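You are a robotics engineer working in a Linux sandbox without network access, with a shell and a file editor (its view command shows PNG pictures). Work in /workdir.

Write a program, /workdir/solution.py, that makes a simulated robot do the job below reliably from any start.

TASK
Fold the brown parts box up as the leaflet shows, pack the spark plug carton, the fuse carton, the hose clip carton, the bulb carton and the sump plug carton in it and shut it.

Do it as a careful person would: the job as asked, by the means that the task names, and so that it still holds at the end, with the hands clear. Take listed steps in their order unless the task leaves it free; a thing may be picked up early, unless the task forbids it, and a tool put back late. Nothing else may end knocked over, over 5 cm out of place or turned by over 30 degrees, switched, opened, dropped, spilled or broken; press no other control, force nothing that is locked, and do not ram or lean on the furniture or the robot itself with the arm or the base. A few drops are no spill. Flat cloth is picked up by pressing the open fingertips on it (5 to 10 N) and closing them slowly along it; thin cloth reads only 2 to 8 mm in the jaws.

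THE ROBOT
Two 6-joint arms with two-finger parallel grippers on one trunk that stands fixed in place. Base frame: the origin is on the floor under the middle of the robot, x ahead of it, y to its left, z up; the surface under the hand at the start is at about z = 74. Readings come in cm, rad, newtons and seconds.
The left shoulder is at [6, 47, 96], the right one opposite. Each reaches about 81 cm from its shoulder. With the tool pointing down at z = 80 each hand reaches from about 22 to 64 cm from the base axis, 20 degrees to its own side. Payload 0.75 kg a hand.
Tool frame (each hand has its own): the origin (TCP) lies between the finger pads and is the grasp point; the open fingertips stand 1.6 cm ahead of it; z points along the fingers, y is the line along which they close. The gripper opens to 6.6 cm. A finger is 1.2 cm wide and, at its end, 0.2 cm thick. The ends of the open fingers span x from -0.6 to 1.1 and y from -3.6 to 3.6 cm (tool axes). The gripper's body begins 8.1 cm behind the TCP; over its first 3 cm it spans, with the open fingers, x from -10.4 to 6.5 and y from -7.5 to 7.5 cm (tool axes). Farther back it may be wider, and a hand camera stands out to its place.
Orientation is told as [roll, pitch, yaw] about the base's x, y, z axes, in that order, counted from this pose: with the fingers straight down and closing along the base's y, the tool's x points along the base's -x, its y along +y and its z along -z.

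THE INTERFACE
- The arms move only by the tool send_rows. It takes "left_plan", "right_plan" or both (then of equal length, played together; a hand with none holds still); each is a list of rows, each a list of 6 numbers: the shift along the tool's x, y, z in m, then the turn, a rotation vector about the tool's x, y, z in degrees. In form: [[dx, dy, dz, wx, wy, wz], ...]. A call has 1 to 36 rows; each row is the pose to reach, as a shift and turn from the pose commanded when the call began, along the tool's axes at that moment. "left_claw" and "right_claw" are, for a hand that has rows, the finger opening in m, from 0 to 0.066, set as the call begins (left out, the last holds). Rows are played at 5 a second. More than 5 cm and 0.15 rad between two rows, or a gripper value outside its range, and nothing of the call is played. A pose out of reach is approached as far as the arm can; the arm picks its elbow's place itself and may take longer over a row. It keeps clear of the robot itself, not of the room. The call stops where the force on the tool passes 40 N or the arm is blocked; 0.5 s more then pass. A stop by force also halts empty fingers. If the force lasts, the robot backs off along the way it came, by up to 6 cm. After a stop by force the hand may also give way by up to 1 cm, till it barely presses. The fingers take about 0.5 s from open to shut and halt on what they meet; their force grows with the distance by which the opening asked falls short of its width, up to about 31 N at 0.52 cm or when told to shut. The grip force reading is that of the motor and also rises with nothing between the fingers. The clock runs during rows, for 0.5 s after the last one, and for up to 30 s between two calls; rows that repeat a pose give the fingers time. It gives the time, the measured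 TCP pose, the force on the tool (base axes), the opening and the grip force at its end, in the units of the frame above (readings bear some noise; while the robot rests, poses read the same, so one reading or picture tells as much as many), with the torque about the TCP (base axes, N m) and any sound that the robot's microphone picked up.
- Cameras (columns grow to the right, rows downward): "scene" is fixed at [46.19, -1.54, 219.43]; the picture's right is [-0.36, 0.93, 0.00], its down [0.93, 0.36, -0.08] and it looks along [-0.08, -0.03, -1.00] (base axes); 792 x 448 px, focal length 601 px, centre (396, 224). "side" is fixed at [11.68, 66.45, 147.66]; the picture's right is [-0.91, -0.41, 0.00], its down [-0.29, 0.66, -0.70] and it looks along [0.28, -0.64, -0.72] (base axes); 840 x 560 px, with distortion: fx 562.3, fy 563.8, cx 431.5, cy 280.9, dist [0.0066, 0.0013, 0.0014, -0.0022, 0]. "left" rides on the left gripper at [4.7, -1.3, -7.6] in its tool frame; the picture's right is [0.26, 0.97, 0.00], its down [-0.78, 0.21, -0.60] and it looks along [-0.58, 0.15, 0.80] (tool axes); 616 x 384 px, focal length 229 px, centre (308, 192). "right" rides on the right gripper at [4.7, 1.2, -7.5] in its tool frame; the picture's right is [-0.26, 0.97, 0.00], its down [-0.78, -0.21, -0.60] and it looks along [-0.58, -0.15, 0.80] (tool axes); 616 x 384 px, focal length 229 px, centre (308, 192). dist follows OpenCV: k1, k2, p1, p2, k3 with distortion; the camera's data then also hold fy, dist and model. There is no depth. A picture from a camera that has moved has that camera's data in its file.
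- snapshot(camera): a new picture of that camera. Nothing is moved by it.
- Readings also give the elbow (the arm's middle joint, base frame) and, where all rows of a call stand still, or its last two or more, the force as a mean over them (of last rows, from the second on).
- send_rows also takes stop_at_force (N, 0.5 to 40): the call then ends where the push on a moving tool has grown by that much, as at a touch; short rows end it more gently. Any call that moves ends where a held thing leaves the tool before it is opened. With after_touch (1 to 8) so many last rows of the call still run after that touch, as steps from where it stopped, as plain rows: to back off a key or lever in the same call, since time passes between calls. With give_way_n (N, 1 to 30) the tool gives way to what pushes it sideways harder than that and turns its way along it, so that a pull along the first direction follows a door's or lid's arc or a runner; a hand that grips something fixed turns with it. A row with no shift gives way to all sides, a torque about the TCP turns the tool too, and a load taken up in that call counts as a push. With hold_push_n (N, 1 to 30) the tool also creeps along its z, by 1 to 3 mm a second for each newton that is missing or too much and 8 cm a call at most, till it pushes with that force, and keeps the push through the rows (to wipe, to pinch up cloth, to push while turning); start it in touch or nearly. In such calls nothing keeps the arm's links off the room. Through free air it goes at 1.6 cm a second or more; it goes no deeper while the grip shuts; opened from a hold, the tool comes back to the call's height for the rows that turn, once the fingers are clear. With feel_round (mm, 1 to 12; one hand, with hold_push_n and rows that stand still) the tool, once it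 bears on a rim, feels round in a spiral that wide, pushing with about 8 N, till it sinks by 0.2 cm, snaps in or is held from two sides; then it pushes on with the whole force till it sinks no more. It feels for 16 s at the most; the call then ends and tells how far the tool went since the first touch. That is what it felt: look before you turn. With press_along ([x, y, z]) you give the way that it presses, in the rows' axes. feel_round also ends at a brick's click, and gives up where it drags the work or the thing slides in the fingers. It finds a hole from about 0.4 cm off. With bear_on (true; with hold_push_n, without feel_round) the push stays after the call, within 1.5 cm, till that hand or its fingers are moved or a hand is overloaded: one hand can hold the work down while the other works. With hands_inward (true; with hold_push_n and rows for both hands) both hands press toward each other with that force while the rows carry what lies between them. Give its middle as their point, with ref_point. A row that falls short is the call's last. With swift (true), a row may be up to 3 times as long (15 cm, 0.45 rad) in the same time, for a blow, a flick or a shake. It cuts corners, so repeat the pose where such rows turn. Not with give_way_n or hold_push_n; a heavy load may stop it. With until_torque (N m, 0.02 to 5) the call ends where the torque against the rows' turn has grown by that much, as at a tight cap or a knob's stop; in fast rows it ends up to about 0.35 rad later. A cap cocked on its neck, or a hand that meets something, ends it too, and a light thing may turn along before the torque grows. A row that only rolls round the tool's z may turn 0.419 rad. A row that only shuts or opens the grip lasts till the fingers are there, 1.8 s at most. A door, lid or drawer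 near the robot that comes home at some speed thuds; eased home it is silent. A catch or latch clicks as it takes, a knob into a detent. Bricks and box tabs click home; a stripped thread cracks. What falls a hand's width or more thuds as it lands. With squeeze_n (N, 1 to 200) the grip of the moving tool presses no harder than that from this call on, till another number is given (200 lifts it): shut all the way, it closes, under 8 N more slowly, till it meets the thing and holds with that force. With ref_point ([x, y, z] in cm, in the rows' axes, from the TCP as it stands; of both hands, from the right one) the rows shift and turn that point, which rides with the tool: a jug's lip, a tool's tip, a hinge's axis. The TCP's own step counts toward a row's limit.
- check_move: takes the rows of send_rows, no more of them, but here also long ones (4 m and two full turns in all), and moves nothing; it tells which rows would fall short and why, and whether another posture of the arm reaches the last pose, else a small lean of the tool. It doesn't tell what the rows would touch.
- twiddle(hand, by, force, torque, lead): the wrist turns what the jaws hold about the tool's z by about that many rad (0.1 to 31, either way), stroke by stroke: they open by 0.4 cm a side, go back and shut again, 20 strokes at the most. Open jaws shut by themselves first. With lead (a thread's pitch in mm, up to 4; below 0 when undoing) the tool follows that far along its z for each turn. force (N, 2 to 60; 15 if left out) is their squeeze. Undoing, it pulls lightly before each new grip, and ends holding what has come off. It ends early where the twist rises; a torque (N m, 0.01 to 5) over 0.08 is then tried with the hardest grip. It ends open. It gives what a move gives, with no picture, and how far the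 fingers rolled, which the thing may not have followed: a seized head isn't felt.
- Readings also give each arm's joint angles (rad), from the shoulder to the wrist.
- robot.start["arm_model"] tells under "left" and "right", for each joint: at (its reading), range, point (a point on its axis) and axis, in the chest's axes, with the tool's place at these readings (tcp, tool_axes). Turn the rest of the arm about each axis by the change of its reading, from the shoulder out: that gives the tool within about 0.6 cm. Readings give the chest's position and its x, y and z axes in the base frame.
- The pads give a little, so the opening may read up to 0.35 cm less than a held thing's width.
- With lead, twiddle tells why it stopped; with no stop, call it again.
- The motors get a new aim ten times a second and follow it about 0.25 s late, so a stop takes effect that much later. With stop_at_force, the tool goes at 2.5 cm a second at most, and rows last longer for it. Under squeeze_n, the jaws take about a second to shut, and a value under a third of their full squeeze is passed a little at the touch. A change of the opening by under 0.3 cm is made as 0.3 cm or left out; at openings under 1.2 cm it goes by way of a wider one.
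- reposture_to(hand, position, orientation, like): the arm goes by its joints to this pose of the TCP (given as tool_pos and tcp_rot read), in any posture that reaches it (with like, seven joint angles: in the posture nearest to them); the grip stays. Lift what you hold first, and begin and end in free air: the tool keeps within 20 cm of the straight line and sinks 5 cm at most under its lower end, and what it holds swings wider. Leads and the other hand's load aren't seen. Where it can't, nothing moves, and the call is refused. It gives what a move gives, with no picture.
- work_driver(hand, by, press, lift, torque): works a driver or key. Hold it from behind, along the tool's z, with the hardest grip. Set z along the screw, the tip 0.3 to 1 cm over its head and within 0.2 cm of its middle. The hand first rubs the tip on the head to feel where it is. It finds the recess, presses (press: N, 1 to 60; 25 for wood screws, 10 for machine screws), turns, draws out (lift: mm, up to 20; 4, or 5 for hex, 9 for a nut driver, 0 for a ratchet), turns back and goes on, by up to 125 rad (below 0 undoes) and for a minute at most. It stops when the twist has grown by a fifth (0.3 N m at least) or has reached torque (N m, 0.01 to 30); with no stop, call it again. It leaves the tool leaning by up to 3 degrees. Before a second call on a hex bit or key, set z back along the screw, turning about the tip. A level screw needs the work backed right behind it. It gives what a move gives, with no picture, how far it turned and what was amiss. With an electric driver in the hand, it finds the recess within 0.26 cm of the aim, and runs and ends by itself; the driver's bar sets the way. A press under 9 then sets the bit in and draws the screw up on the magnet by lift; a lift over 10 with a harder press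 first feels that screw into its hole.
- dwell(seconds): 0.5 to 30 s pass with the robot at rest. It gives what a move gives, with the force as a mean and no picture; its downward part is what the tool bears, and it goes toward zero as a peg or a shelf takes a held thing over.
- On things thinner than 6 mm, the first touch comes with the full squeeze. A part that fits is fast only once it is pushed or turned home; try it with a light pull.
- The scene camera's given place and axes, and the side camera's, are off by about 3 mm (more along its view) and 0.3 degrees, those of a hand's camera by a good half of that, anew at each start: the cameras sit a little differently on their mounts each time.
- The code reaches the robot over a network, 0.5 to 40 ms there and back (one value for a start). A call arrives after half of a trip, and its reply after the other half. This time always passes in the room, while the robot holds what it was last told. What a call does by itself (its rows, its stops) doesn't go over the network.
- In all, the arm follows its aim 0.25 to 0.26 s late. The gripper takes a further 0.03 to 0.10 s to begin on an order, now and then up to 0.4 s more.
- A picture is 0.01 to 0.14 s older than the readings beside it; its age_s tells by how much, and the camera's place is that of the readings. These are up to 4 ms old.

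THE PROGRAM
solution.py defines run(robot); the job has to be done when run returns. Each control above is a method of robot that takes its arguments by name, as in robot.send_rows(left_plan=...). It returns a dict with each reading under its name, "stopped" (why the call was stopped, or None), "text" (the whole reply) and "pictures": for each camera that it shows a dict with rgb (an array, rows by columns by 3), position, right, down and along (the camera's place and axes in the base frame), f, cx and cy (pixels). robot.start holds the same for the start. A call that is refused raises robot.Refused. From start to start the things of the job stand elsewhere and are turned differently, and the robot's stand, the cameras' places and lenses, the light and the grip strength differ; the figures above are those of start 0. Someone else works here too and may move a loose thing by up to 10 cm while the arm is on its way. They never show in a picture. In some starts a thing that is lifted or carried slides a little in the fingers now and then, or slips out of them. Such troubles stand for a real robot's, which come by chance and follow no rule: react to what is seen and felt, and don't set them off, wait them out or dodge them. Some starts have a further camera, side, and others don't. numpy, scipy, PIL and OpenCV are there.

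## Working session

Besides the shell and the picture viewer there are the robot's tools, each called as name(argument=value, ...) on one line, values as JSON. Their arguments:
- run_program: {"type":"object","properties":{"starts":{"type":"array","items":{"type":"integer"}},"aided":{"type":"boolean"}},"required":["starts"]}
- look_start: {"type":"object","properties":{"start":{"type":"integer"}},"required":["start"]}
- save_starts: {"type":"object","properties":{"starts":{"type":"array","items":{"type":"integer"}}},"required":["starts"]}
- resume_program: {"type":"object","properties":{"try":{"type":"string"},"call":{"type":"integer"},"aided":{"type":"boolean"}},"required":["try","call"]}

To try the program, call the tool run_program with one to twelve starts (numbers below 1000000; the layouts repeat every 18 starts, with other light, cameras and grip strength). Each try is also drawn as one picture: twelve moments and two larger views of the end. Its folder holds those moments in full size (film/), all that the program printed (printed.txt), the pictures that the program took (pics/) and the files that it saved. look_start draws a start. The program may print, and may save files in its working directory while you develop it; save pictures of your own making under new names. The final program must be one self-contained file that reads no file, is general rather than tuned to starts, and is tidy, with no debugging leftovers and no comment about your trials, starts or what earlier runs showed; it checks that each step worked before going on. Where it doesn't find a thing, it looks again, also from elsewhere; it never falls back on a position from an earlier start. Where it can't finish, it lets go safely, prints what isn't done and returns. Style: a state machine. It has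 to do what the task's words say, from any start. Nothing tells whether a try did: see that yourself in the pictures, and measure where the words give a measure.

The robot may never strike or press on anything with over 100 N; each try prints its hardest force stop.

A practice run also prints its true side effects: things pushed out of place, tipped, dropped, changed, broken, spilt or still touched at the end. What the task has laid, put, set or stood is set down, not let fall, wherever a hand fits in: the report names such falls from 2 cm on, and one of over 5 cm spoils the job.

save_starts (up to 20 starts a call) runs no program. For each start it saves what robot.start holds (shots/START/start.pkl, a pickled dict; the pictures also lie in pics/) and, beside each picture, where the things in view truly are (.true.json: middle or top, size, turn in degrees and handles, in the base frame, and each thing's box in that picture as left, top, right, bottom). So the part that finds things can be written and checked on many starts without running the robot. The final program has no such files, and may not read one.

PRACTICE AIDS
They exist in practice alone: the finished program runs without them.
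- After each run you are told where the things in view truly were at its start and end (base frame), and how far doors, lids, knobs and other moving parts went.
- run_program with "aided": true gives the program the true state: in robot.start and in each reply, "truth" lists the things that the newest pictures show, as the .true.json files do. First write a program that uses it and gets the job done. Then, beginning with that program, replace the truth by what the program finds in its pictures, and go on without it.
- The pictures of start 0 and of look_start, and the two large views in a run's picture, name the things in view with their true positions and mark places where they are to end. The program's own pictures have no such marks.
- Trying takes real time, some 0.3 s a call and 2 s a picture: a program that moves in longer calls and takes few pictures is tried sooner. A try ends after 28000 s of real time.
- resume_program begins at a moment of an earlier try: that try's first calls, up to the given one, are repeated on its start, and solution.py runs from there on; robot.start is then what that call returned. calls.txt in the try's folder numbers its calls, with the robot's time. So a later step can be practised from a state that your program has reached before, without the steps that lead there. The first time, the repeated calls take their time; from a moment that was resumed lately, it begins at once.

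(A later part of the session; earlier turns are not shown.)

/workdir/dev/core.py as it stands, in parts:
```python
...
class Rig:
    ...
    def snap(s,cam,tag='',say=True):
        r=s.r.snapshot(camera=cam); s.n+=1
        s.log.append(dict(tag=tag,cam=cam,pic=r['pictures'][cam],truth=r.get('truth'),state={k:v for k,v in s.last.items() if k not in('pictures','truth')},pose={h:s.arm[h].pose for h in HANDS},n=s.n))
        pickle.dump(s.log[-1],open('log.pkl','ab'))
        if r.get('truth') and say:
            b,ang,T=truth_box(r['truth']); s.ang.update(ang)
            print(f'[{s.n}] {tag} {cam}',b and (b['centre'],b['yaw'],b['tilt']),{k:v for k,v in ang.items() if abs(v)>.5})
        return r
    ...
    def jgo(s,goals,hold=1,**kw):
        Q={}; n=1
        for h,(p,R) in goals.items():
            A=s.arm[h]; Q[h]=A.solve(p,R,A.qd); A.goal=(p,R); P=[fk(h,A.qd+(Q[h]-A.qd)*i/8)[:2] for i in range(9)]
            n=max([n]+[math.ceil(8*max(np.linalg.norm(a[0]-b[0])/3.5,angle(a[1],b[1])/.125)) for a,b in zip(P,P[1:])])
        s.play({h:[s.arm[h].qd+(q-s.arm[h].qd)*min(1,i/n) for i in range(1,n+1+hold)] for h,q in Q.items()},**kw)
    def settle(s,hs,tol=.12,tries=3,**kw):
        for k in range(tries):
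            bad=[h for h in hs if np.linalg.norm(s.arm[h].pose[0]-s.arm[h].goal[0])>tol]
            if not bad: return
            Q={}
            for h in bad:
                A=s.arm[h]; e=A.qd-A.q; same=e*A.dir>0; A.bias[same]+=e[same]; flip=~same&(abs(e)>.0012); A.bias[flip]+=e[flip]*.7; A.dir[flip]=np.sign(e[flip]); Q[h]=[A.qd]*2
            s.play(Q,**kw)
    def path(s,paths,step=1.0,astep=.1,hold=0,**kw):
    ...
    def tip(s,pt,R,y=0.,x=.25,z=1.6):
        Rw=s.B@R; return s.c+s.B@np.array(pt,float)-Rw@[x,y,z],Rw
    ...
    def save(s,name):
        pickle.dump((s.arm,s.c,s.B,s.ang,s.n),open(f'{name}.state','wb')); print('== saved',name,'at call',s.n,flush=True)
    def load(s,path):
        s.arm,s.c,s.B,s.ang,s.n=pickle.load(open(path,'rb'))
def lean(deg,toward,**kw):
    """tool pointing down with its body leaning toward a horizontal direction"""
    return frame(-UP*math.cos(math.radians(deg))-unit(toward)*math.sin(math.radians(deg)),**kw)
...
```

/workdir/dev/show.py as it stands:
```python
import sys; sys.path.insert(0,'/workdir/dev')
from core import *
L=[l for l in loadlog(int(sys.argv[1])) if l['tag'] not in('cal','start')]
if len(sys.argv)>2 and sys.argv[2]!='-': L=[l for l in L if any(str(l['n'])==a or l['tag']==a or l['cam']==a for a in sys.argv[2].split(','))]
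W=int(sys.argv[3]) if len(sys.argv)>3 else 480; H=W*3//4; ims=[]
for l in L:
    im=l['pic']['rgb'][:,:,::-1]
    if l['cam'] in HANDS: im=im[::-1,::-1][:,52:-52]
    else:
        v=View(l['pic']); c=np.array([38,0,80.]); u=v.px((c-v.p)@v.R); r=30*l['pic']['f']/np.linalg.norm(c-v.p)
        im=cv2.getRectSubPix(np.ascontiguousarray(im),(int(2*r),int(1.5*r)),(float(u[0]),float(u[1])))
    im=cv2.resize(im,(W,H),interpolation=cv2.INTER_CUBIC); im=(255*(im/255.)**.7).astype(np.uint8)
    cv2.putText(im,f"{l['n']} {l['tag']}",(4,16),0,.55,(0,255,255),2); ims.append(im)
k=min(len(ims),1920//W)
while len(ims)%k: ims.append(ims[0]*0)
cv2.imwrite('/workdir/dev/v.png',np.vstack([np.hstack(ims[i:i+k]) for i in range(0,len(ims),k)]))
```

```bash
cd /workdir; cat runs/009*/out.txt
```

```text
(29) r tip [-0.79  0.82  0.5 ] off [ 0.22 -0.18 -0.1 ] F [-0.48 -2.9  17.9 ] gap 0.0
(34) l tip [12.47 -0.34  0.68] off [0.26 0.16 0.05] F [ 3.36 -2.94  3.  ] gap 6.6
(35) l tip [12.08 -0.58  0.66] off [-0.14 -0.08  0.02] F [10.52 -2.1   2.8 ] gap 6.6
(36) l tip [12.04 -0.54  0.85] off [-0.13 -0.04 -0.25] F [ 6.81  1.81 -2.8 ] gap 6.6
[37] a5 left ([41.0, 1.9, 74.1], 172.0, 0) {'side+': 1.8}
(38) l tip [11.98 -0.53  1.23] off [-0.12 -0.03 -0.32] F [ 7.02  2.44 -2.6 ] gap 6.6
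[39] a10 left ([41.0, 1.9, 74.1], 172.0, 0) {'side+': 6.0}
(40) l tip [11.97 -0.66  1.6 ] off [-0.03 -0.16 -0.41] F [ 6.92  3.14 -2.4 ] gap 6.6
[41] a15 left ([41.0, 1.9, 74.1], 172.0, 0) {'side+': 9.4}
(42) l tip [ 9.63 -1.93  2.48] off [-2.25 -1.43  0.03] F [ 0.13 -0.89 -1.4 ] gap 6.6
[43] a20 left ([41.0, 1.9, 74.1], 172.0, 0) {}
[45] off left ([41.0, 1.9, 74.1], 172.0, 0) {}
(48) l tip [12.69 -0.4   1.26] off [0.38 0.1  0.06] F [ 4.09 -3.75  3.9 ] gap 6.6
(49) l tip [12.16 -0.53  1.27] off [-0.15 -0.03  0.06] F [ 8.29 -0.7   1.8 ] gap 6.6
(50) l tip [12.05 -0.61  1.44] off [-0.22 -0.11 -0.23] F [ 7.    2.54 -2.6 ] gap 6.6
[51] a5 left ([41.1, 1.9, 74.1], 171.0, 0) {'side+': 2.1}
(52) l tip [12.03 -0.62  1.79] off [-0.18 -0.11 -0.34] F [ 6.36  1.44 -3.2 ] gap 6.6
[53] a10 left ([41.2, 1.9, 74.1], 171.0, 0) {'side+': 5.6}
(54) l tip [10.05 -1.95  2.63] off [-2.06 -1.45  0.06] F [-0.1  -0.01 -0.9 ] gap 6.6
[55] a15 left ([41.2, 1.9, 74.1], 171.0, 0) {}
[57] off left ([41.2, 1.9, 74.1], 171.0, 0) {}
(60) l tip [12.63 -0.3   0.66] off [0.42 0.2  0.02] F [ 3.52 -3.32  3.  ] gap 6.6
(61) l tip [11.04 -1.31  0.71] off [-1.18 -0.81  0.07] F [12.2  -1.85  4.  ] gap 6.6
(62) l tip [10.98 -1.65  0.74] off [-1.19 -1.15 -0.36] F [ 9.38 -0.54 -2.2 ] gap 6.6
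[63] a5 left ([42.0, 1.5, 74.1], 170.0, 0) {}
(64) l tip [ 8.24 -2.92  1.82] off [-3.88 -2.42  0.26] F [-0.13  0.18 -1.3 ] gap 6.6
[65] a10 left ([42.0, 1.5, 74.1], 170.0, 0) {}
[67] off left ([42.0, 1.5, 74.1], 170.0, 0) {}
```

```bash
cd /workdir; cat > solution.py <<'E'
import sys; sys.path.insert(0,'/workdir/dev')
from core import *
def run(robot):
    sys.stdout=open('out.txt','w',buffering=1)
    g=Rig(robot); g.load('/workdir/runs/007_start2/cal.state')
    F,K='left','right'
    RK=lean(25,[0.,1,0],x=[0,0,-1]); P=[12.5,3]
    g.jgo({K:g.tip([*P,8],RK)},claw={K:0},say=False)
    g.path({K:[g.tip([*P,1.5],RK)]},hold=1,learn=True,say=False)
    g.path({K:[g.tip([*P,.6],RK)]},hold=1,step=.3,say=False)
    g.path({K:[g.tip([*P,.6],RK)]},hold=2,push={K:[0,0,-20]}); g.save('hold')
    f=4.5; x=12.4
    RF=lean(15,[0,-1,0],x=[1,0,0]); s=-np.sign(RF[1,1])
    g.jgo({F:g.tip([x,-14.2,8],RF,s*3.3)},say=False)
    g.path({F:[g.tip([x,-14,1.2],RF,s*3.3)]},hold=1,learn=True,say=False); g.settle([F],say=False)
    g.path({F:[g.tip([x,-13.8,.4],RF,s*3.3),g.tip([x,-13.6,.25],RF,s*3.3),g.tip([x,-13.1,.25],RF,s*3.3)]},hold=2,step=.2)
    g.path({F:[g.tip([x,-13.1,.25],RF,s*3.3)]},hold=2,push={F:[0,f,0]})
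    for a in (5,10,15,20,26,34,42,50,60,70):
        r=6; c,sn=np.cos(np.radians(a)),np.sin(np.radians(a)); g.path({F:[g.tip([x,-7.09-r*c,.25+r*sn],RF,s*3.3)]},step=.15,push={F:[0,f*c,-f*sn]}); g.snap(F,f'a{a}')
        if a>6 and g.ang['fear+']<a/2-3: break
    g.path({F:[g.tip([x,-7.09-r*c,10],RF,s*3.3),g.tip([x,-15,10],RF,s*3.3)]},push={F:[0,0,0]},say=False); g.snap(F,'off')
    robot.dwell(seconds=10); g.snap(F,'later')
E
```

```text
(no output)
```

resume_program(try="007_start2", call=25, aided=true)

```text
start 2: the program ran to its end; ended at 101 s after 35 calls; force stops 0; side effects: kit box right side is still touched; picture: runs/010_start2/film.png
truly, at the start (base frame, cm): brown parts box middle [41.0, 2.0, 74.1], turned 172.0 degrees; spark plug carton middle [27.0, 41.8, 75.1], turned 19.0 degrees; brown parts box inside top [40.9, 1.8, 74.3], turned 172.0 degrees; fuse carton middle [42.8, 44.6, 75.0], turned 35.0 degrees; hose clip carton middle [54.2, 31.7, 75.2], turned 151.0 degrees; bulb carton middle [44.2, -41.0, 75.1], turned -85.0 degrees; sump plug carton middle [33.6, -35.9, 75.1], turned 161.0 degrees; brown parts box back wall middle [39.5, -8.0, 74.1], turned to -0.0 degrees (shut 90.0, open 0.0); brown parts box right back ear middle [26.9, -6.1, 74.1], turned to 0.0 degrees (shut 90.0, open 0.0); brown parts box right side middle [28.3, 3.8, 74.1], turned to 0.0 degrees (shut 90.0, open 0.0); brown parts box lid middle [38.2, -17.5, 74.1], turned to -0.0 degrees (shut 90.0, open 0.0); brown parts box right lid wing middle [26.5, -16.1, 74.1], turned to 0.0 degrees (shut 90.0, open 0.0); brown parts box inner wall middle [43.3, 17.8, 74.1], turned to -0.0 degrees (shut 90.0, open 0.0); brown parts box right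 front ear middle [29.7, 13.7, 74.1], turned to -0.0 degrees (shut 90.0, open 0.0); brown parts box wall top middle [42.9, 14.9, 74.1], turned to -0.0 degrees (shut 90.0, open 0.0); brown parts box left back ear middle [52.2, -9.8, 74.1], turned to 0.0 degrees (shut 90.0, open 0.0)
truly, at the end (base frame, cm): brown parts box middle [41.0, 2.0, 74.1], turned 172.0 degrees; spark plug carton middle [27.0, 41.8, 75.1], turned 19.0 degrees; brown parts box inside top [41.0, 1.8, 74.3], turned 172.0 degrees; fuse carton middle [42.8, 44.6, 75.0], turned 35.0 degrees; hose clip carton middle [54.2, 31.7, 75.2], turned 151.0 degrees; bulb carton middle [44.2, -41.0, 75.1], turned -85.0 degrees; sump plug carton middle [33.6, -35.9, 75.1], turned 161.0 degrees; brown parts box right side middle [28.3, 3.9, 74.1], turned to -0.1 degrees (shut 90.0, open 0.0); brown parts box right back ear middle [26.9, -6.0, 74.2], turned to 0.4 degrees (shut 90.0, open 0.0); brown parts box right front ear middle [29.7, 13.5, 75.4], turned to 25.6 degrees (shut 90.0, open 0.0); brown parts box back wall middle [39.5, -8.0, 74.1], turned to 0.1 degrees (shut 90.0, open 0.0); brown parts box right lid wing middle [26.5, -16.0, 74.1], turned to 0.0 degrees (shut 90.0, open 0.0); brown parts box wall top middle [42.9, 14.9, 74.2], turned to -0.0 degrees (shut 90.0, open 0.0); brown parts box front wall middle [42.5, 12.0, 74.2], turned to -0.0 degrees (shut 90.0, open 0.0); brown parts box inner wall middle [43.3, 17.8, 74.2], turned to -0.0 degrees (shut 90.0, open 0.0); brown parts box lid middle [38.1, -17.4, 74.2], turned to -0.0 degrees (shut 90.0, open 0.0)
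truly, parts that move: brown parts box back wall turns from 90 (shut) to 0 (open) degrees: -0 at the start, -0 to 0.1 on the way, 0.1 at the end; brown parts box right back ear turns from 90 (shut) to 0 (open) degrees: 0 at the start, 0 to 0.4 on the way, 0.4 at the end; brown parts box right side turns from 90 (shut) to 0 (open) degrees: 0 at the start, -0.1 to 0 on the way, -0.1 at the end; brown parts box lid turns from 90 (shut) to 0 (open) degrees: -0 at the start, -0 to -0 on the way, -0 at the end; brown parts box right lid wing turns from 90 (shut) to 0 (open) degrees: 0 at the start, 0 to 0 on the way, 0 at the end; brown parts box inner wall turns from 90 (shut) to 0 (open) degrees: -0 at the start, -0 to -0 on the way, -0 at the end; brown parts box right front ear turns from 90 (shut) to 0 (open) degrees: -0 at the start, -0 to 57.6 on the way, 25.6 at the end; brown parts box wall top turns from 90 (shut) to 0 (open) degrees: -0 at the start, -0 to -0 on the way, -0 at the end
```

```bash
cd /workdir; cat runs/010*/out.txt; python3 dev/show.py 10 - 320
```

```text
(29) r tip [12.79  3.23  0.41] off [ 0.3   0.23 -0.19] F [ 0.48 -0.54 21.4 ] gap 0.0
== saved hold at call 29
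(35) l tip [12.43 -9.95  1.14] off [ 0.03 -0.04  0.04] F [ 1.43 -0.8   1.1 ] gap 6.6
(36) l tip [12.45 -9.81  1.16] off [0.05 0.11 0.06] F [-0.82 -6.79  0.5 ] gap 6.6
(37) l tip [12.4  -9.8   1.53] off [-0.    0.08 -0.1 ] F [-1.18 -6.44 -1.4 ] gap 6.6
[38] a5 left ([41.0, 2.0, 74.1], 172.0, 0) {'fear+': 3.7}
(39) l tip [12.45 -9.74  2.06] off [ 0.05  0.07 -0.09] F [-1.39 -6.37 -0.9 ] gap 6.6
[40] a10 left ([41.0, 2.0, 74.1], 172.0, 0) {'fear+': 8.7}
(41) l tip [12.42 -9.59  2.68] off [0.02 0.1  0.02] F [-2.04 -5.35 -1.2 ] gap 6.6
[42] a15 left ([41.0, 2.0, 74.1], 172.0, 0) {'fear+': 14.5}
(43) l tip [12.51 -9.48  3.11] off [ 0.11  0.06 -0.04] F [-1.46 -7.29  0.1 ] gap 6.6
[44] a20 left ([41.0, 2.0, 74.1], 172.0, 0) {'fear+': 19.2}
(45) l tip [12.46 -9.26  3.65] off [ 0.06  0.04 -0.08] F [-1.75 -5.31  0.3 ] gap 6.6
[46] a26 left ([41.0, 2.0, 74.1], 172.0, 0) {'fear+': 24.7}
(47) l tip [12.49 -8.87  4.35] off [ 0.09  0.01 -0.11] F [-1.22 -6.14  0.9 ] gap 6.6
[48] a34 left ([41.0, 2.0, 74.1], 172.0, 0) {'fear+': 32.5}
(49) l tip [12.51 -8.3   5.11] off [ 0.11  0.06 -0.01] F [-0.62 -4.74  0.6 ] gap 6.6
[50] a42 left ([41.0, 2.0, 74.1], 172.0, 0) {'fear+': 41.4}
(51) l tip [12.48 -7.72  5.68] off [ 0.08  0.04 -0.02] F [-0.75 -4.56  0.4 ] gap 6.6
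[52] a50 left ([41.0, 2.0, 74.1], 172.0, 0) {'fear+': 49.4}
(53) l tip [12.48 -7.05  6.2 ] off [ 0.08 -0.15 -0.1 ] F [-1.05 -3.89  0.9 ] gap 6.6
[54] a60 left ([41.0, 2.0, 74.1], 172.0, 0) {'fear+': 57.6}
(55) l tip [12.25 -7.07  6.29] off [-0.15 -1.12 -0.46] F [  6.09 -15.99   5.4 ] gap 6.6
[56] a70 left ([41.0, 2.0, 74.1], 172.0, 0) {'fear+': 25.6}
[58] off left ([41.0, 2.0, 74.1], 172.0, 0) {'fear+': 25.6}
[59] later left ([41.0, 2.0, 74.1], 172.0, 0) {'fear+': 25.6}
```

View /workdir/dev/v.png

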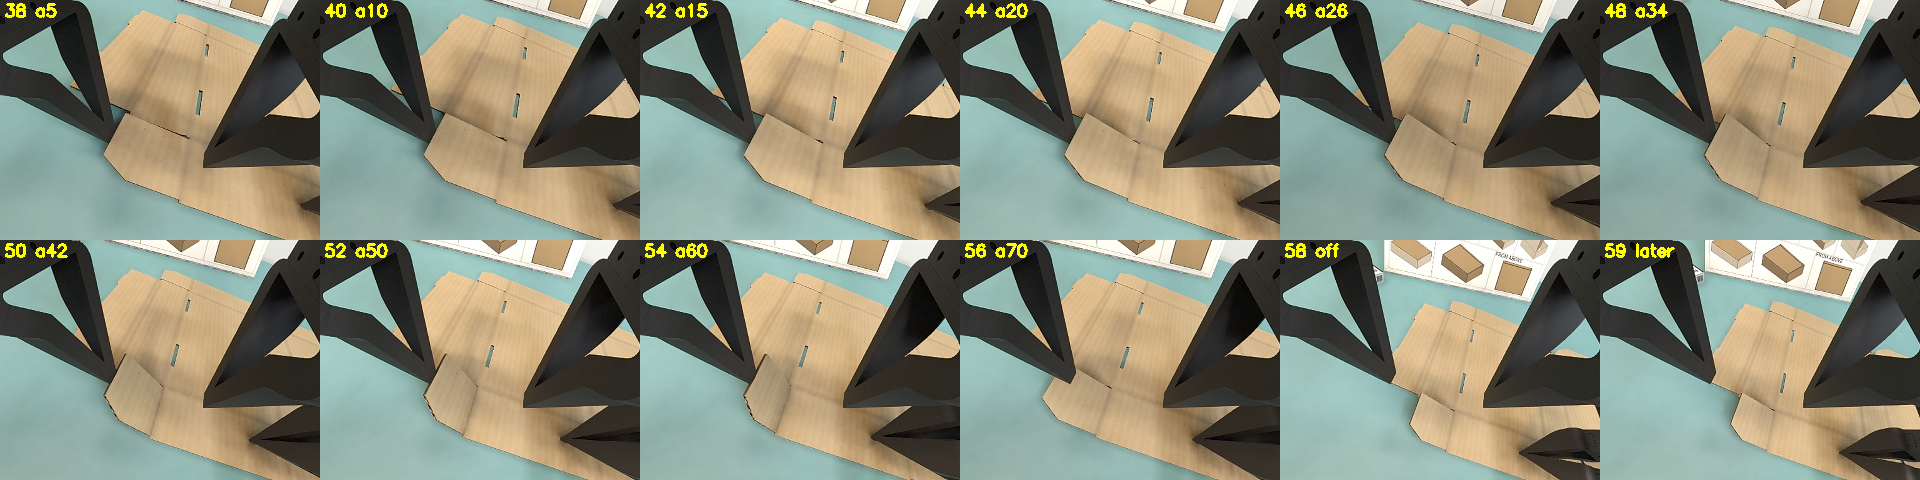

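```bash
cd /workdir; ls; ls dev runs; cat dev/lib1.py; cat dev/core.py
```

```text
dev
pics
runs
shots
solution.py
start0
dev:
__pycache__
core.py
grip.py
kin.py
lib0.py
lib1.py
mosaic.pkl
mosaic.py
ortho.py
ov0.png
ov1.png
overview.py
parts.py
show.py
side0.png
t1.py
t2.py
t3.py
t4.py
t5.py
t6.py
t7.py
v.png
vis1.py

runs:
002_start9
003_start9
004_start2
005_start2
006_start14
007_start2
008_start2
009_start2
010_start2
import numpy as np, cv2, math, os, pickle, time, json
from scipy.spatial.transform import Rotation as Rot
np.set_printoptions(suppress=True,precision=2,linewidth=200)
R0=np.diag([-1.,1.,-1.])
HANDS=('left','right')
SH={'left':np.array([6,47,96.]),'right':np.array([6,-47,96.])}
LIM=np.array([[-3.054,3.054],[-1.815,1.222],[0.035,3.107],[-3.054,3.054],[-1.833,2.199],[-3.054,3.054]])
def rpy2R(r): return Rot.from_euler('xyz',r).as_matrix()@R0
def unit(v): v=np.array(v,float); return v/np.linalg.norm(v)
def rotv(v,deg): return Rot.from_rotvec(unit(v)*np.radians(deg)).as_matrix()
def Rz(a): c,s=math.cos(a),math.sin(a); return np.array([[c,-s,0],[s,c,0],[0,0,1]])
def Ry(a): c,s=math.cos(a),math.sin(a); return np.array([[c,0,s],[0,1,0],[-s,0,c]])
def Rx(a): c,s=math.cos(a),math.sin(a); return np.array([[1,0,0],[0,c,-s],[0,s,c]])
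def frame(z,x=None,y=None):
    z=unit(z)
    if x is not None: x=unit(np.array(x)-z*(z@x)); y=np.cross(z,x)
    else: y=unit(np.array(y)-z*(z@y)); x=np.cross(y,z)
    return np.column_stack([x,y,z])
def fk(h,q):
    g=-1 if h=='left' else 1
    R=Rz(g*q[0])@Ry(q[1]); e=SH[h]+R@[5.955,0,30]; R=R@Ry(q[2]); w=e+R@[0,0,30]
    R=R@Rz(g*q[3])@Ry(q[4])@Rz(g*q[5])
    return w+R[:,2]*19.97,R,e,w
def ik(h,p,R,near=None):
    g=-1 if h=='left' else 1
    w=np.array(p)-R[:,2]*19.97-SH[h]; a=math.atan2(w[1],w[0]); r=math.hypot(w[0],w[1]); d=np.linalg.norm(w)
    L1=math.hypot(5.955,30); o=math.atan2(5.955,30); c=(d*d-L1*L1-900)/(2*L1*30)
    if abs(c)>1: return None
    b=math.acos(c); q2=b+o; q1=math.atan2(r,w[2])-math.atan2(30*math.sin(b),L1+30*math.cos(b))-o
    M=(Rz(a)@Ry(q1+q2)).T@R
    q4=math.acos(np.clip(M[2,2],-1,1)); q3=math.atan2(M[1,2],M[0,2]); q5=math.atan2(M[2,1],-M[2,0])
    wrap=lambda x:(x+np.pi)%(2*np.pi)-np.pi
    c=[np.array([g*a,q1,q2,g*q3,q4,g*q5]),np.array([g*a,q1,q2,g*wrap(q3+np.pi),-q4,g*wrap(q5+np.pi)])]
    if near is None: return c[0]
    return min(c,key=lambda q:np.abs(q-near).sum())
def joints(r,h): return np.delete(np.array(r[h+'_joint angles']),2)
class Bot:
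    def __init__(s,robot):
        s.r=robot; s.last=robot.start; s.log=[]
        s.cmd={h:s.read(h) for h in HANDS}
    def read(s,h): return np.array(s.last[h+'_tool_pos']),rpy2R(s.last[h+'_tcp_rot'])
    def snap(s,cam,tag=''):
        r=s.r.snapshot(camera=cam)
        s.log.append(dict(tag=tag,cam=cam,pic=r['pictures'][cam],truth=r.get('truth'),state={k:v for k,v in s.last.items() if k not in('pictures','truth')}))
        pickle.dump(s.log,open('log.pkl','wb'))
        return r
    def go(s,goals,step=3.0,astep=0.12,claw=None,hold=0,**kw):
        n=1
        for h,(p,R) in goals.items():
            p0,Ra=s.cmd[h]
            n=max(n,math.ceil(np.linalg.norm(np.array(p)-p0)/step),math.ceil(Rot.from_matrix(Ra.T@R).magnitude()/astep))
        assert n+hold<=36
        a={}
        for h,(p,R) in goals.items():
            q=ik(h,p,R); assert q is not None,('reach',h,p)
            p0,Ra=s.cmd[h]; d=Ra.T@(np.array(p)-p0)/100; w=Rot.from_matrix(Ra.T@R).as_rotvec(degrees=True)
            a[h+'_plan']=[[float(x) for x in np.r_[d,w]*min(k,n)/n] for k in range(1,n+1+hold)]
            s.cmd[h]=(np.array(p,float),R)
        for h,c in (claw or {}).items(): a[h+'_claw']=c/100
        s.last=s.r.send_rows(**a,**kw)
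        for h in goals:
            p,R=s.read(h)
            print(h,'t',s.last['clock'],'cmd',s.cmd[h][0],'err',p-s.cmd[h][0],Rot.from_matrix(R@s.cmd[h][1].T).as_rotvec(degrees=True),'F',s.last[h+'_ft_force'],'gap',s.last[h+'_finger_gap'],s.last['stopped'])
        extra=[l for l in s.last['text'].split('\n') if not l.startswith(('left','right','chest','clock'))]
        if extra: print('   ',extra)
        return s.last
from vis1 import *
import sys
from scipy.optimize import least_squares
UP=np.array([0,0,1.])
def slerp(A,B,s): return A@Rot.from_rotvec(Rot.from_matrix(A.T@B).as_rotvec()*s).as_matrix()
def angle(A,B): return Rot.from_matrix(A.T@B).magnitude()
def jac(h,q,off=(.25,0,1.6)):
    g=-1 if h=='left' else 1
    p,R,e,w=fk(h,q); p=p+R@off; R1=Rz(g*q[0]); R3=R1@Ry(q[1]+q[2]); R4=R3@Rz(g*q[3])
    ax=np.array([g*UP,R1[:,1],R1[:,1],g*R3[:,2],R4[:,1],g*R[:,2]]); at=np.array([SH[h],SH[h],e,w,w,w])
    return np.cross(ax,p-at).T/100,ax,at
def weight(h,q):
    p,R,e,w=fk(h,q); _,ax,at=jac(h,q); G=np.zeros(6)
    for m,c,n in ((1.2,e,2),(.9,w,3),(.9,p-R[:,2]*12-R[:,0],6)): G[:n]+=m*.098*np.cross(ax[:n],c-at[:n])[:,2]
    return G
SAG=np.array([0,.00185,.0015,.01,.0035,.0]); HY0=np.array([.0045,.002,.007,.003,.0025,.003]); HY1=np.array([0,.001,0,0,0,0])
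KP=np.array([43,265,227,30,80,20.])
class Arm:
    def __init__(s,h,r):
        s.h=h; s.dq=np.zeros(6); s.t=np.zeros(3); s.w=np.zeros(3); s.gap=r[h+'_finger_gap']
        s.update(r); s.cmd=s.read; s.qc=s.q.copy(); s.qd=s.q.copy(); s.goal=s.pose; s.bias=np.zeros(6); s.dir=np.zeros(6); s.push=np.zeros(3)
    def update(s,r):
        s.read=(np.array(r[s.h+'_tool_pos']),rpy2R(r[s.h+'_tcp_rot'])); j=joints(r,s.h); q=ik(s.h,*s.read,near=j)
        s.q=j if q is None or np.abs(q-j).max()>.004 else (q+j)/2
        s.F=np.array(r[s.h+'_ft_force']); s.opening=r[s.h+'_finger_gap']
    def lag(s,q,d):
        G=weight(s.h,q); return SAG*G+d*(HY0+HY1*abs(G))
    def aim(s,q,push):
        s.dir=np.clip(s.dir+(q-s.qd)/.002,-1,1); s.qd=q
        return q+s.lag(q,s.dir)+s.bias+jac(s.h,q)[0].T@push/KP
    def true(s,q):
        p,R=fk(s.h,q+s.dq)[:2]; return p+R@s.t,R@Rot.from_rotvec(s.w).as_matrix()
    @property
    def pose(s): return s.true(s.q)
    def solve(s,p,R,near):
        R=R@Rot.from_rotvec(-s.w).as_matrix(); q=ik(s.h,p-R@s.t,R,near+s.dq)
        if q is None: raise Exception(f'reach {s.h} {p}')
        q=q-s.dq
        if (q<LIM[:,0]).any() or (q>LIM[:,1]).any(): raise Exception(f'limit {s.h} {q}')
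        return q
class Rig:
    def __init__(s,robot):
        s.r=robot; s.last=robot.start; s.log=[]; s.arm={h:Arm(h,s.last) for h in HANDS}; s.n=0
        s.c=np.zeros(3); s.B=np.eye(3); s.ang={}
    def snap(s,cam,tag='',say=True):
        r=s.r.snapshot(camera=cam); s.n+=1
        s.log.append(dict(tag=tag,cam=cam,pic=r['pictures'][cam],truth=r.get('truth'),state={k:v for k,v in s.last.items() if k not in('pictures','truth')},pose={h:s.arm[h].pose for h in HANDS},n=s.n))
        pickle.dump(s.log[-1],open('log.pkl','ab'))
        if r.get('truth') and say:
            b,ang,T=truth_box(r['truth']); s.ang.update(ang)
            print(f'[{s.n}] {tag} {cam}',b and (b['centre'],b['yaw'],b['tilt']),{k:v for k,v in ang.items() if abs(v)>.5})
        return r
    def truth_pose(s,r):
        b,ang,T=truth_box(r['truth']); yaw=np.radians(b['yaw']); s.c=np.array([*b['centre'][:2],74.0]); s.B=Rz(yaw)
        if 'brown parts box lid flap' in T and 'brown parts box inner wall' in T and max(map(abs,ang.values()))<1:
            d=np.array(T['brown parts box lid flap']['centre'])-T['brown parts box inner wall']['centre']; s.B=Rz(math.atan2(d[1],d[0])-np.pi/2)
    def sync(s):
        for h in HANDS:
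            A=s.arm[h]; p=[27,42 if h=='left' else -42,104.]
            s.last=s.r.reposture_to(hand=h,position=p,orientation=[0,0,0]); s.n+=1
            A.update(s.last); A.cmd=(np.array(p),R0); A.qc=ik(h,*A.cmd,A.q); A.qd=A.q.copy(); A.goal=A.pose; print(A.read[0],A.qc-A.q)
    def play(s,Q,claw=None,say=True,push=None,learn=False,**kw):
        """Q: hand -> list of wanted joint vectors (reading space), one per row"""
        n=max(len(q) for q in Q.values()); Q={h:list(q)+[q[-1]]*(n-len(q)) for h,q in Q.items()}
        rows={h:[] for h in Q}; prev={h:s.arm[h].qc for h in Q}; q0={h:s.arm[h].q for h in Q}
        for h in Q:
            A=s.arm[h]; f=s.B@np.array(push[h],float) if push and h in push else A.push
            Q[h]=[A.aim(q,A.push+(f-A.push)*min(1,(k+1)/min(n,3))) for k,q in enumerate(Q[h])]; A.push=f
        for k in range(n):
            m=1
            while True:
                P={h:[fk(h,prev[h]+(Q[h][k]-prev[h])*i/m)[:2] for i in range(m+1)] for h in Q}
                if all(np.linalg.norm(a[0]-b[0])<4.5 and angle(a[1],b[1])<.145 for p in P.values() for a,b in zip(p,p[1:])): break
                m+=1
            for h in Q: rows[h]+=[(prev[h]+(Q[h][k]-prev[h])*i/m,P[h][i]) for i in range(1,m+1)]; prev[h]=Q[h][k]
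        n=len(rows[next(iter(Q))])
        for k in range(0,n,36):
            a={}
            for h in Q:
                A=s.arm[h]; p0,Ra=A.cmd
                a[h+'_plan']=[[float(z) for z in np.r_[Ra.T@(p-p0)/100,Rot.from_matrix(Ra.T@R).as_rotvec(degrees=True)]] for q,(p,R) in rows[h][k:k+36]]
                A.qc,A.cmd=rows[h][k:k+36][-1]
                if claw and h in claw and k==0: a[h+'_claw']=claw[h]/100; A.gap=claw[h]
            s.last=s.r.send_rows(**a,**kw); s.n+=1
            for A in s.arm.values(): A.update(s.last)
            extra=[l for l in s.last['text'].split('\n') if not l.startswith(('left','right','chest','clock'))]
            if extra: print('   !!',extra)
            if s.last['stopped']:
                for h in Q: A=s.arm[h]; A.qd=A.q.copy(); A.qc=A.q+A.lag(A.q,0); A.cmd=fk(h,A.qc)[:2]
                break
        for h in Q:
            A=s.arm[h]; p,R=A.pose; pc,Rc=A.true(A.qd)
            pickle.dump(dict(n=s.n,h=h,qc=A.qc,qd=A.qd,q=A.q,q0=q0[h],dir=A.dir,F=A.F,M=s.last[h+'_moment'],push=A.push),open('data.pkl','ab'))
            if learn:
                m=(abs(A.q-q0[h])>.004)&(abs(A.dir)>.9); A.bias[m]+=.8*(A.qd-A.q)[m]
            if say: print(f'({s.n}) {h[0]} tip',s.B.T@(p+R@[.25,0,1.6]-s.c),'off',s.B.T@(p+R[:,2]*1.6-pc-Rc[:,2]*1.6),'F',s.B.T@A.F,'gap',A.opening,flush=True)
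    def jgo(s,goals,hold=1,**kw):
        Q={}; n=1
        for h,(p,R) in goals.items():
            A=s.arm[h]; Q[h]=A.solve(p,R,A.qd); A.goal=(p,R); P=[fk(h,A.qd+(Q[h]-A.qd)*i/8)[:2] for i in range(9)]
            n=max([n]+[math.ceil(8*max(np.linalg.norm(a[0]-b[0])/3.5,angle(a[1],b[1])/.125)) for a,b in zip(P,P[1:])])
        s.play({h:[s.arm[h].qd+(q-s.arm[h].qd)*min(1,i/n) for i in range(1,n+1+hold)] for h,q in Q.items()},**kw)
    def settle(s,hs,tol=.12,tries=3,**kw):
        for k in range(tries):
            bad=[h for h in hs if np.linalg.norm(s.arm[h].pose[0]-s.arm[h].goal[0])>tol]
            if not bad: return
            Q={}
            for h in bad:
                A=s.arm[h]; e=A.qd-A.q; same=e*A.dir>0; A.bias[same]+=e[same]; flip=~same&(abs(e)>.0012); A.bias[flip]+=e[flip]*.7; A.dir[flip]=np.sign(e[flip]); Q[h]=[A.qd]*2
            s.play(Q,**kw)
    def path(s,paths,step=1.0,astep=.1,hold=0,**kw):
        Q={}
        for h,P in paths.items():
            A=s.arm[h]; q=A.qd; Q[h]=[]; a=A.goal
            for b in P:
                m=max(1,math.ceil(np.linalg.norm(b[0]-a[0])/step),math.ceil(angle(a[1],b[1])/astep))
                for i in range(1,m+1):
                    q=A.solve(a[0]+(b[0]-a[0])*i/m,slerp(a[1],b[1],i/m),q); Q[h].append(q)
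                a=b
            A.goal=a; Q[h]+=Q[h][-1:]*hold
        s.play(Q,**kw)
    def tip(s,pt,R,y=0.,x=.25,z=1.6):
        Rw=s.B@R; return s.c+s.B@np.array(pt,float)-Rw@[x,y,z],Rw
    def park(s,hs=HANDS,**kw): s.jgo({h:(np.array([27,42 if h=='left' else -42,102.]),R0) for h in hs},**kw)
    def calibrate(s):
        for h,g in (('left',1),('right',-1)):
            A=s.arm[h]; obs=[]
            for d,tilt,side,roll in (((-3,10,15),.3,0,0),((2,8,10),.5,.4,70),((-6,6,10),.0,-.4,-70),((-3,2,10),.6,-.3,-20),((-4,14,11),.0,.3,30)):
                p=s.c+np.array(d)*[1,g,1]; out=unit(np.r_[(p-SH[h])[:2],0]); z=unit(-UP+out*tilt+np.cross(UP,out)*side*g)
                s.jgo({h:(p,frame(z,x=rotv(UP,roll*g)@-out))},say=False); v=View(s.snap(h,'cal',False)['pictures'][h]); p,R=A.read
                f=fit_cam(v,{},s.B.T@(v.p-s.c),s.B.T@v.R,s.B.T@(p-s.c),2,10)
                if f and f['n']>.5*f['tot']: obs.append((A.q,p,R,s.B@f['x'][:3],s.B@f['x'][3:]))
            def res(x):
                out=[]
                for q,p,R,dp,dr in obs:
                    a,b=fk(h,q+x[:6])[:2]; a=a+b@x[6:9]+x[12:15]; b=b@Rot.from_rotvec(x[9:12]).as_matrix()
                    out.append(np.r_[a-p-dp,np.degrees(Rot.from_matrix(b@R.T).as_rotvec()-dr)])
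                return np.r_[(np.array(out)/[.06,.06,.06,.25,.25,.25]).ravel(),x/np.r_[[.03]*6,[.5]*3,[.05]*3,[.05]*3]]
            x=least_squares(res,np.zeros(15)).x; A.dq=x[:6]; A.w=x[9:12]; A.t=x[6:9]
            print(h,len(obs),'rms %.2f'%np.sqrt((res(x)**2).mean()),np.degrees(x[:6]),x[6:9],np.degrees(x[9:12]),x[12:])
            s.park([h],say=False)
    def save(s,name):
        pickle.dump((s.arm,s.c,s.B,s.ang,s.n),open(f'{name}.state','wb')); print('== saved',name,'at call',s.n,flush=True)
    def load(s,path):
        s.arm,s.c,s.B,s.ang,s.n=pickle.load(open(path,'rb'))
def lean(deg,toward,**kw):
    """tool pointing down with its body leaning toward a horizontal direction"""
    return frame(-UP*math.cos(math.radians(deg))-unit(toward)*math.sin(math.radians(deg)),**kw)
def loadlog(run):
    import glob
    f=open(glob.glob(f'/workdir/runs/{run:03d}_*/log.pkl')[0],'rb'); L=[]
    while True:
        try: L.append(pickle.load(f))
        except EOFError: return L
```

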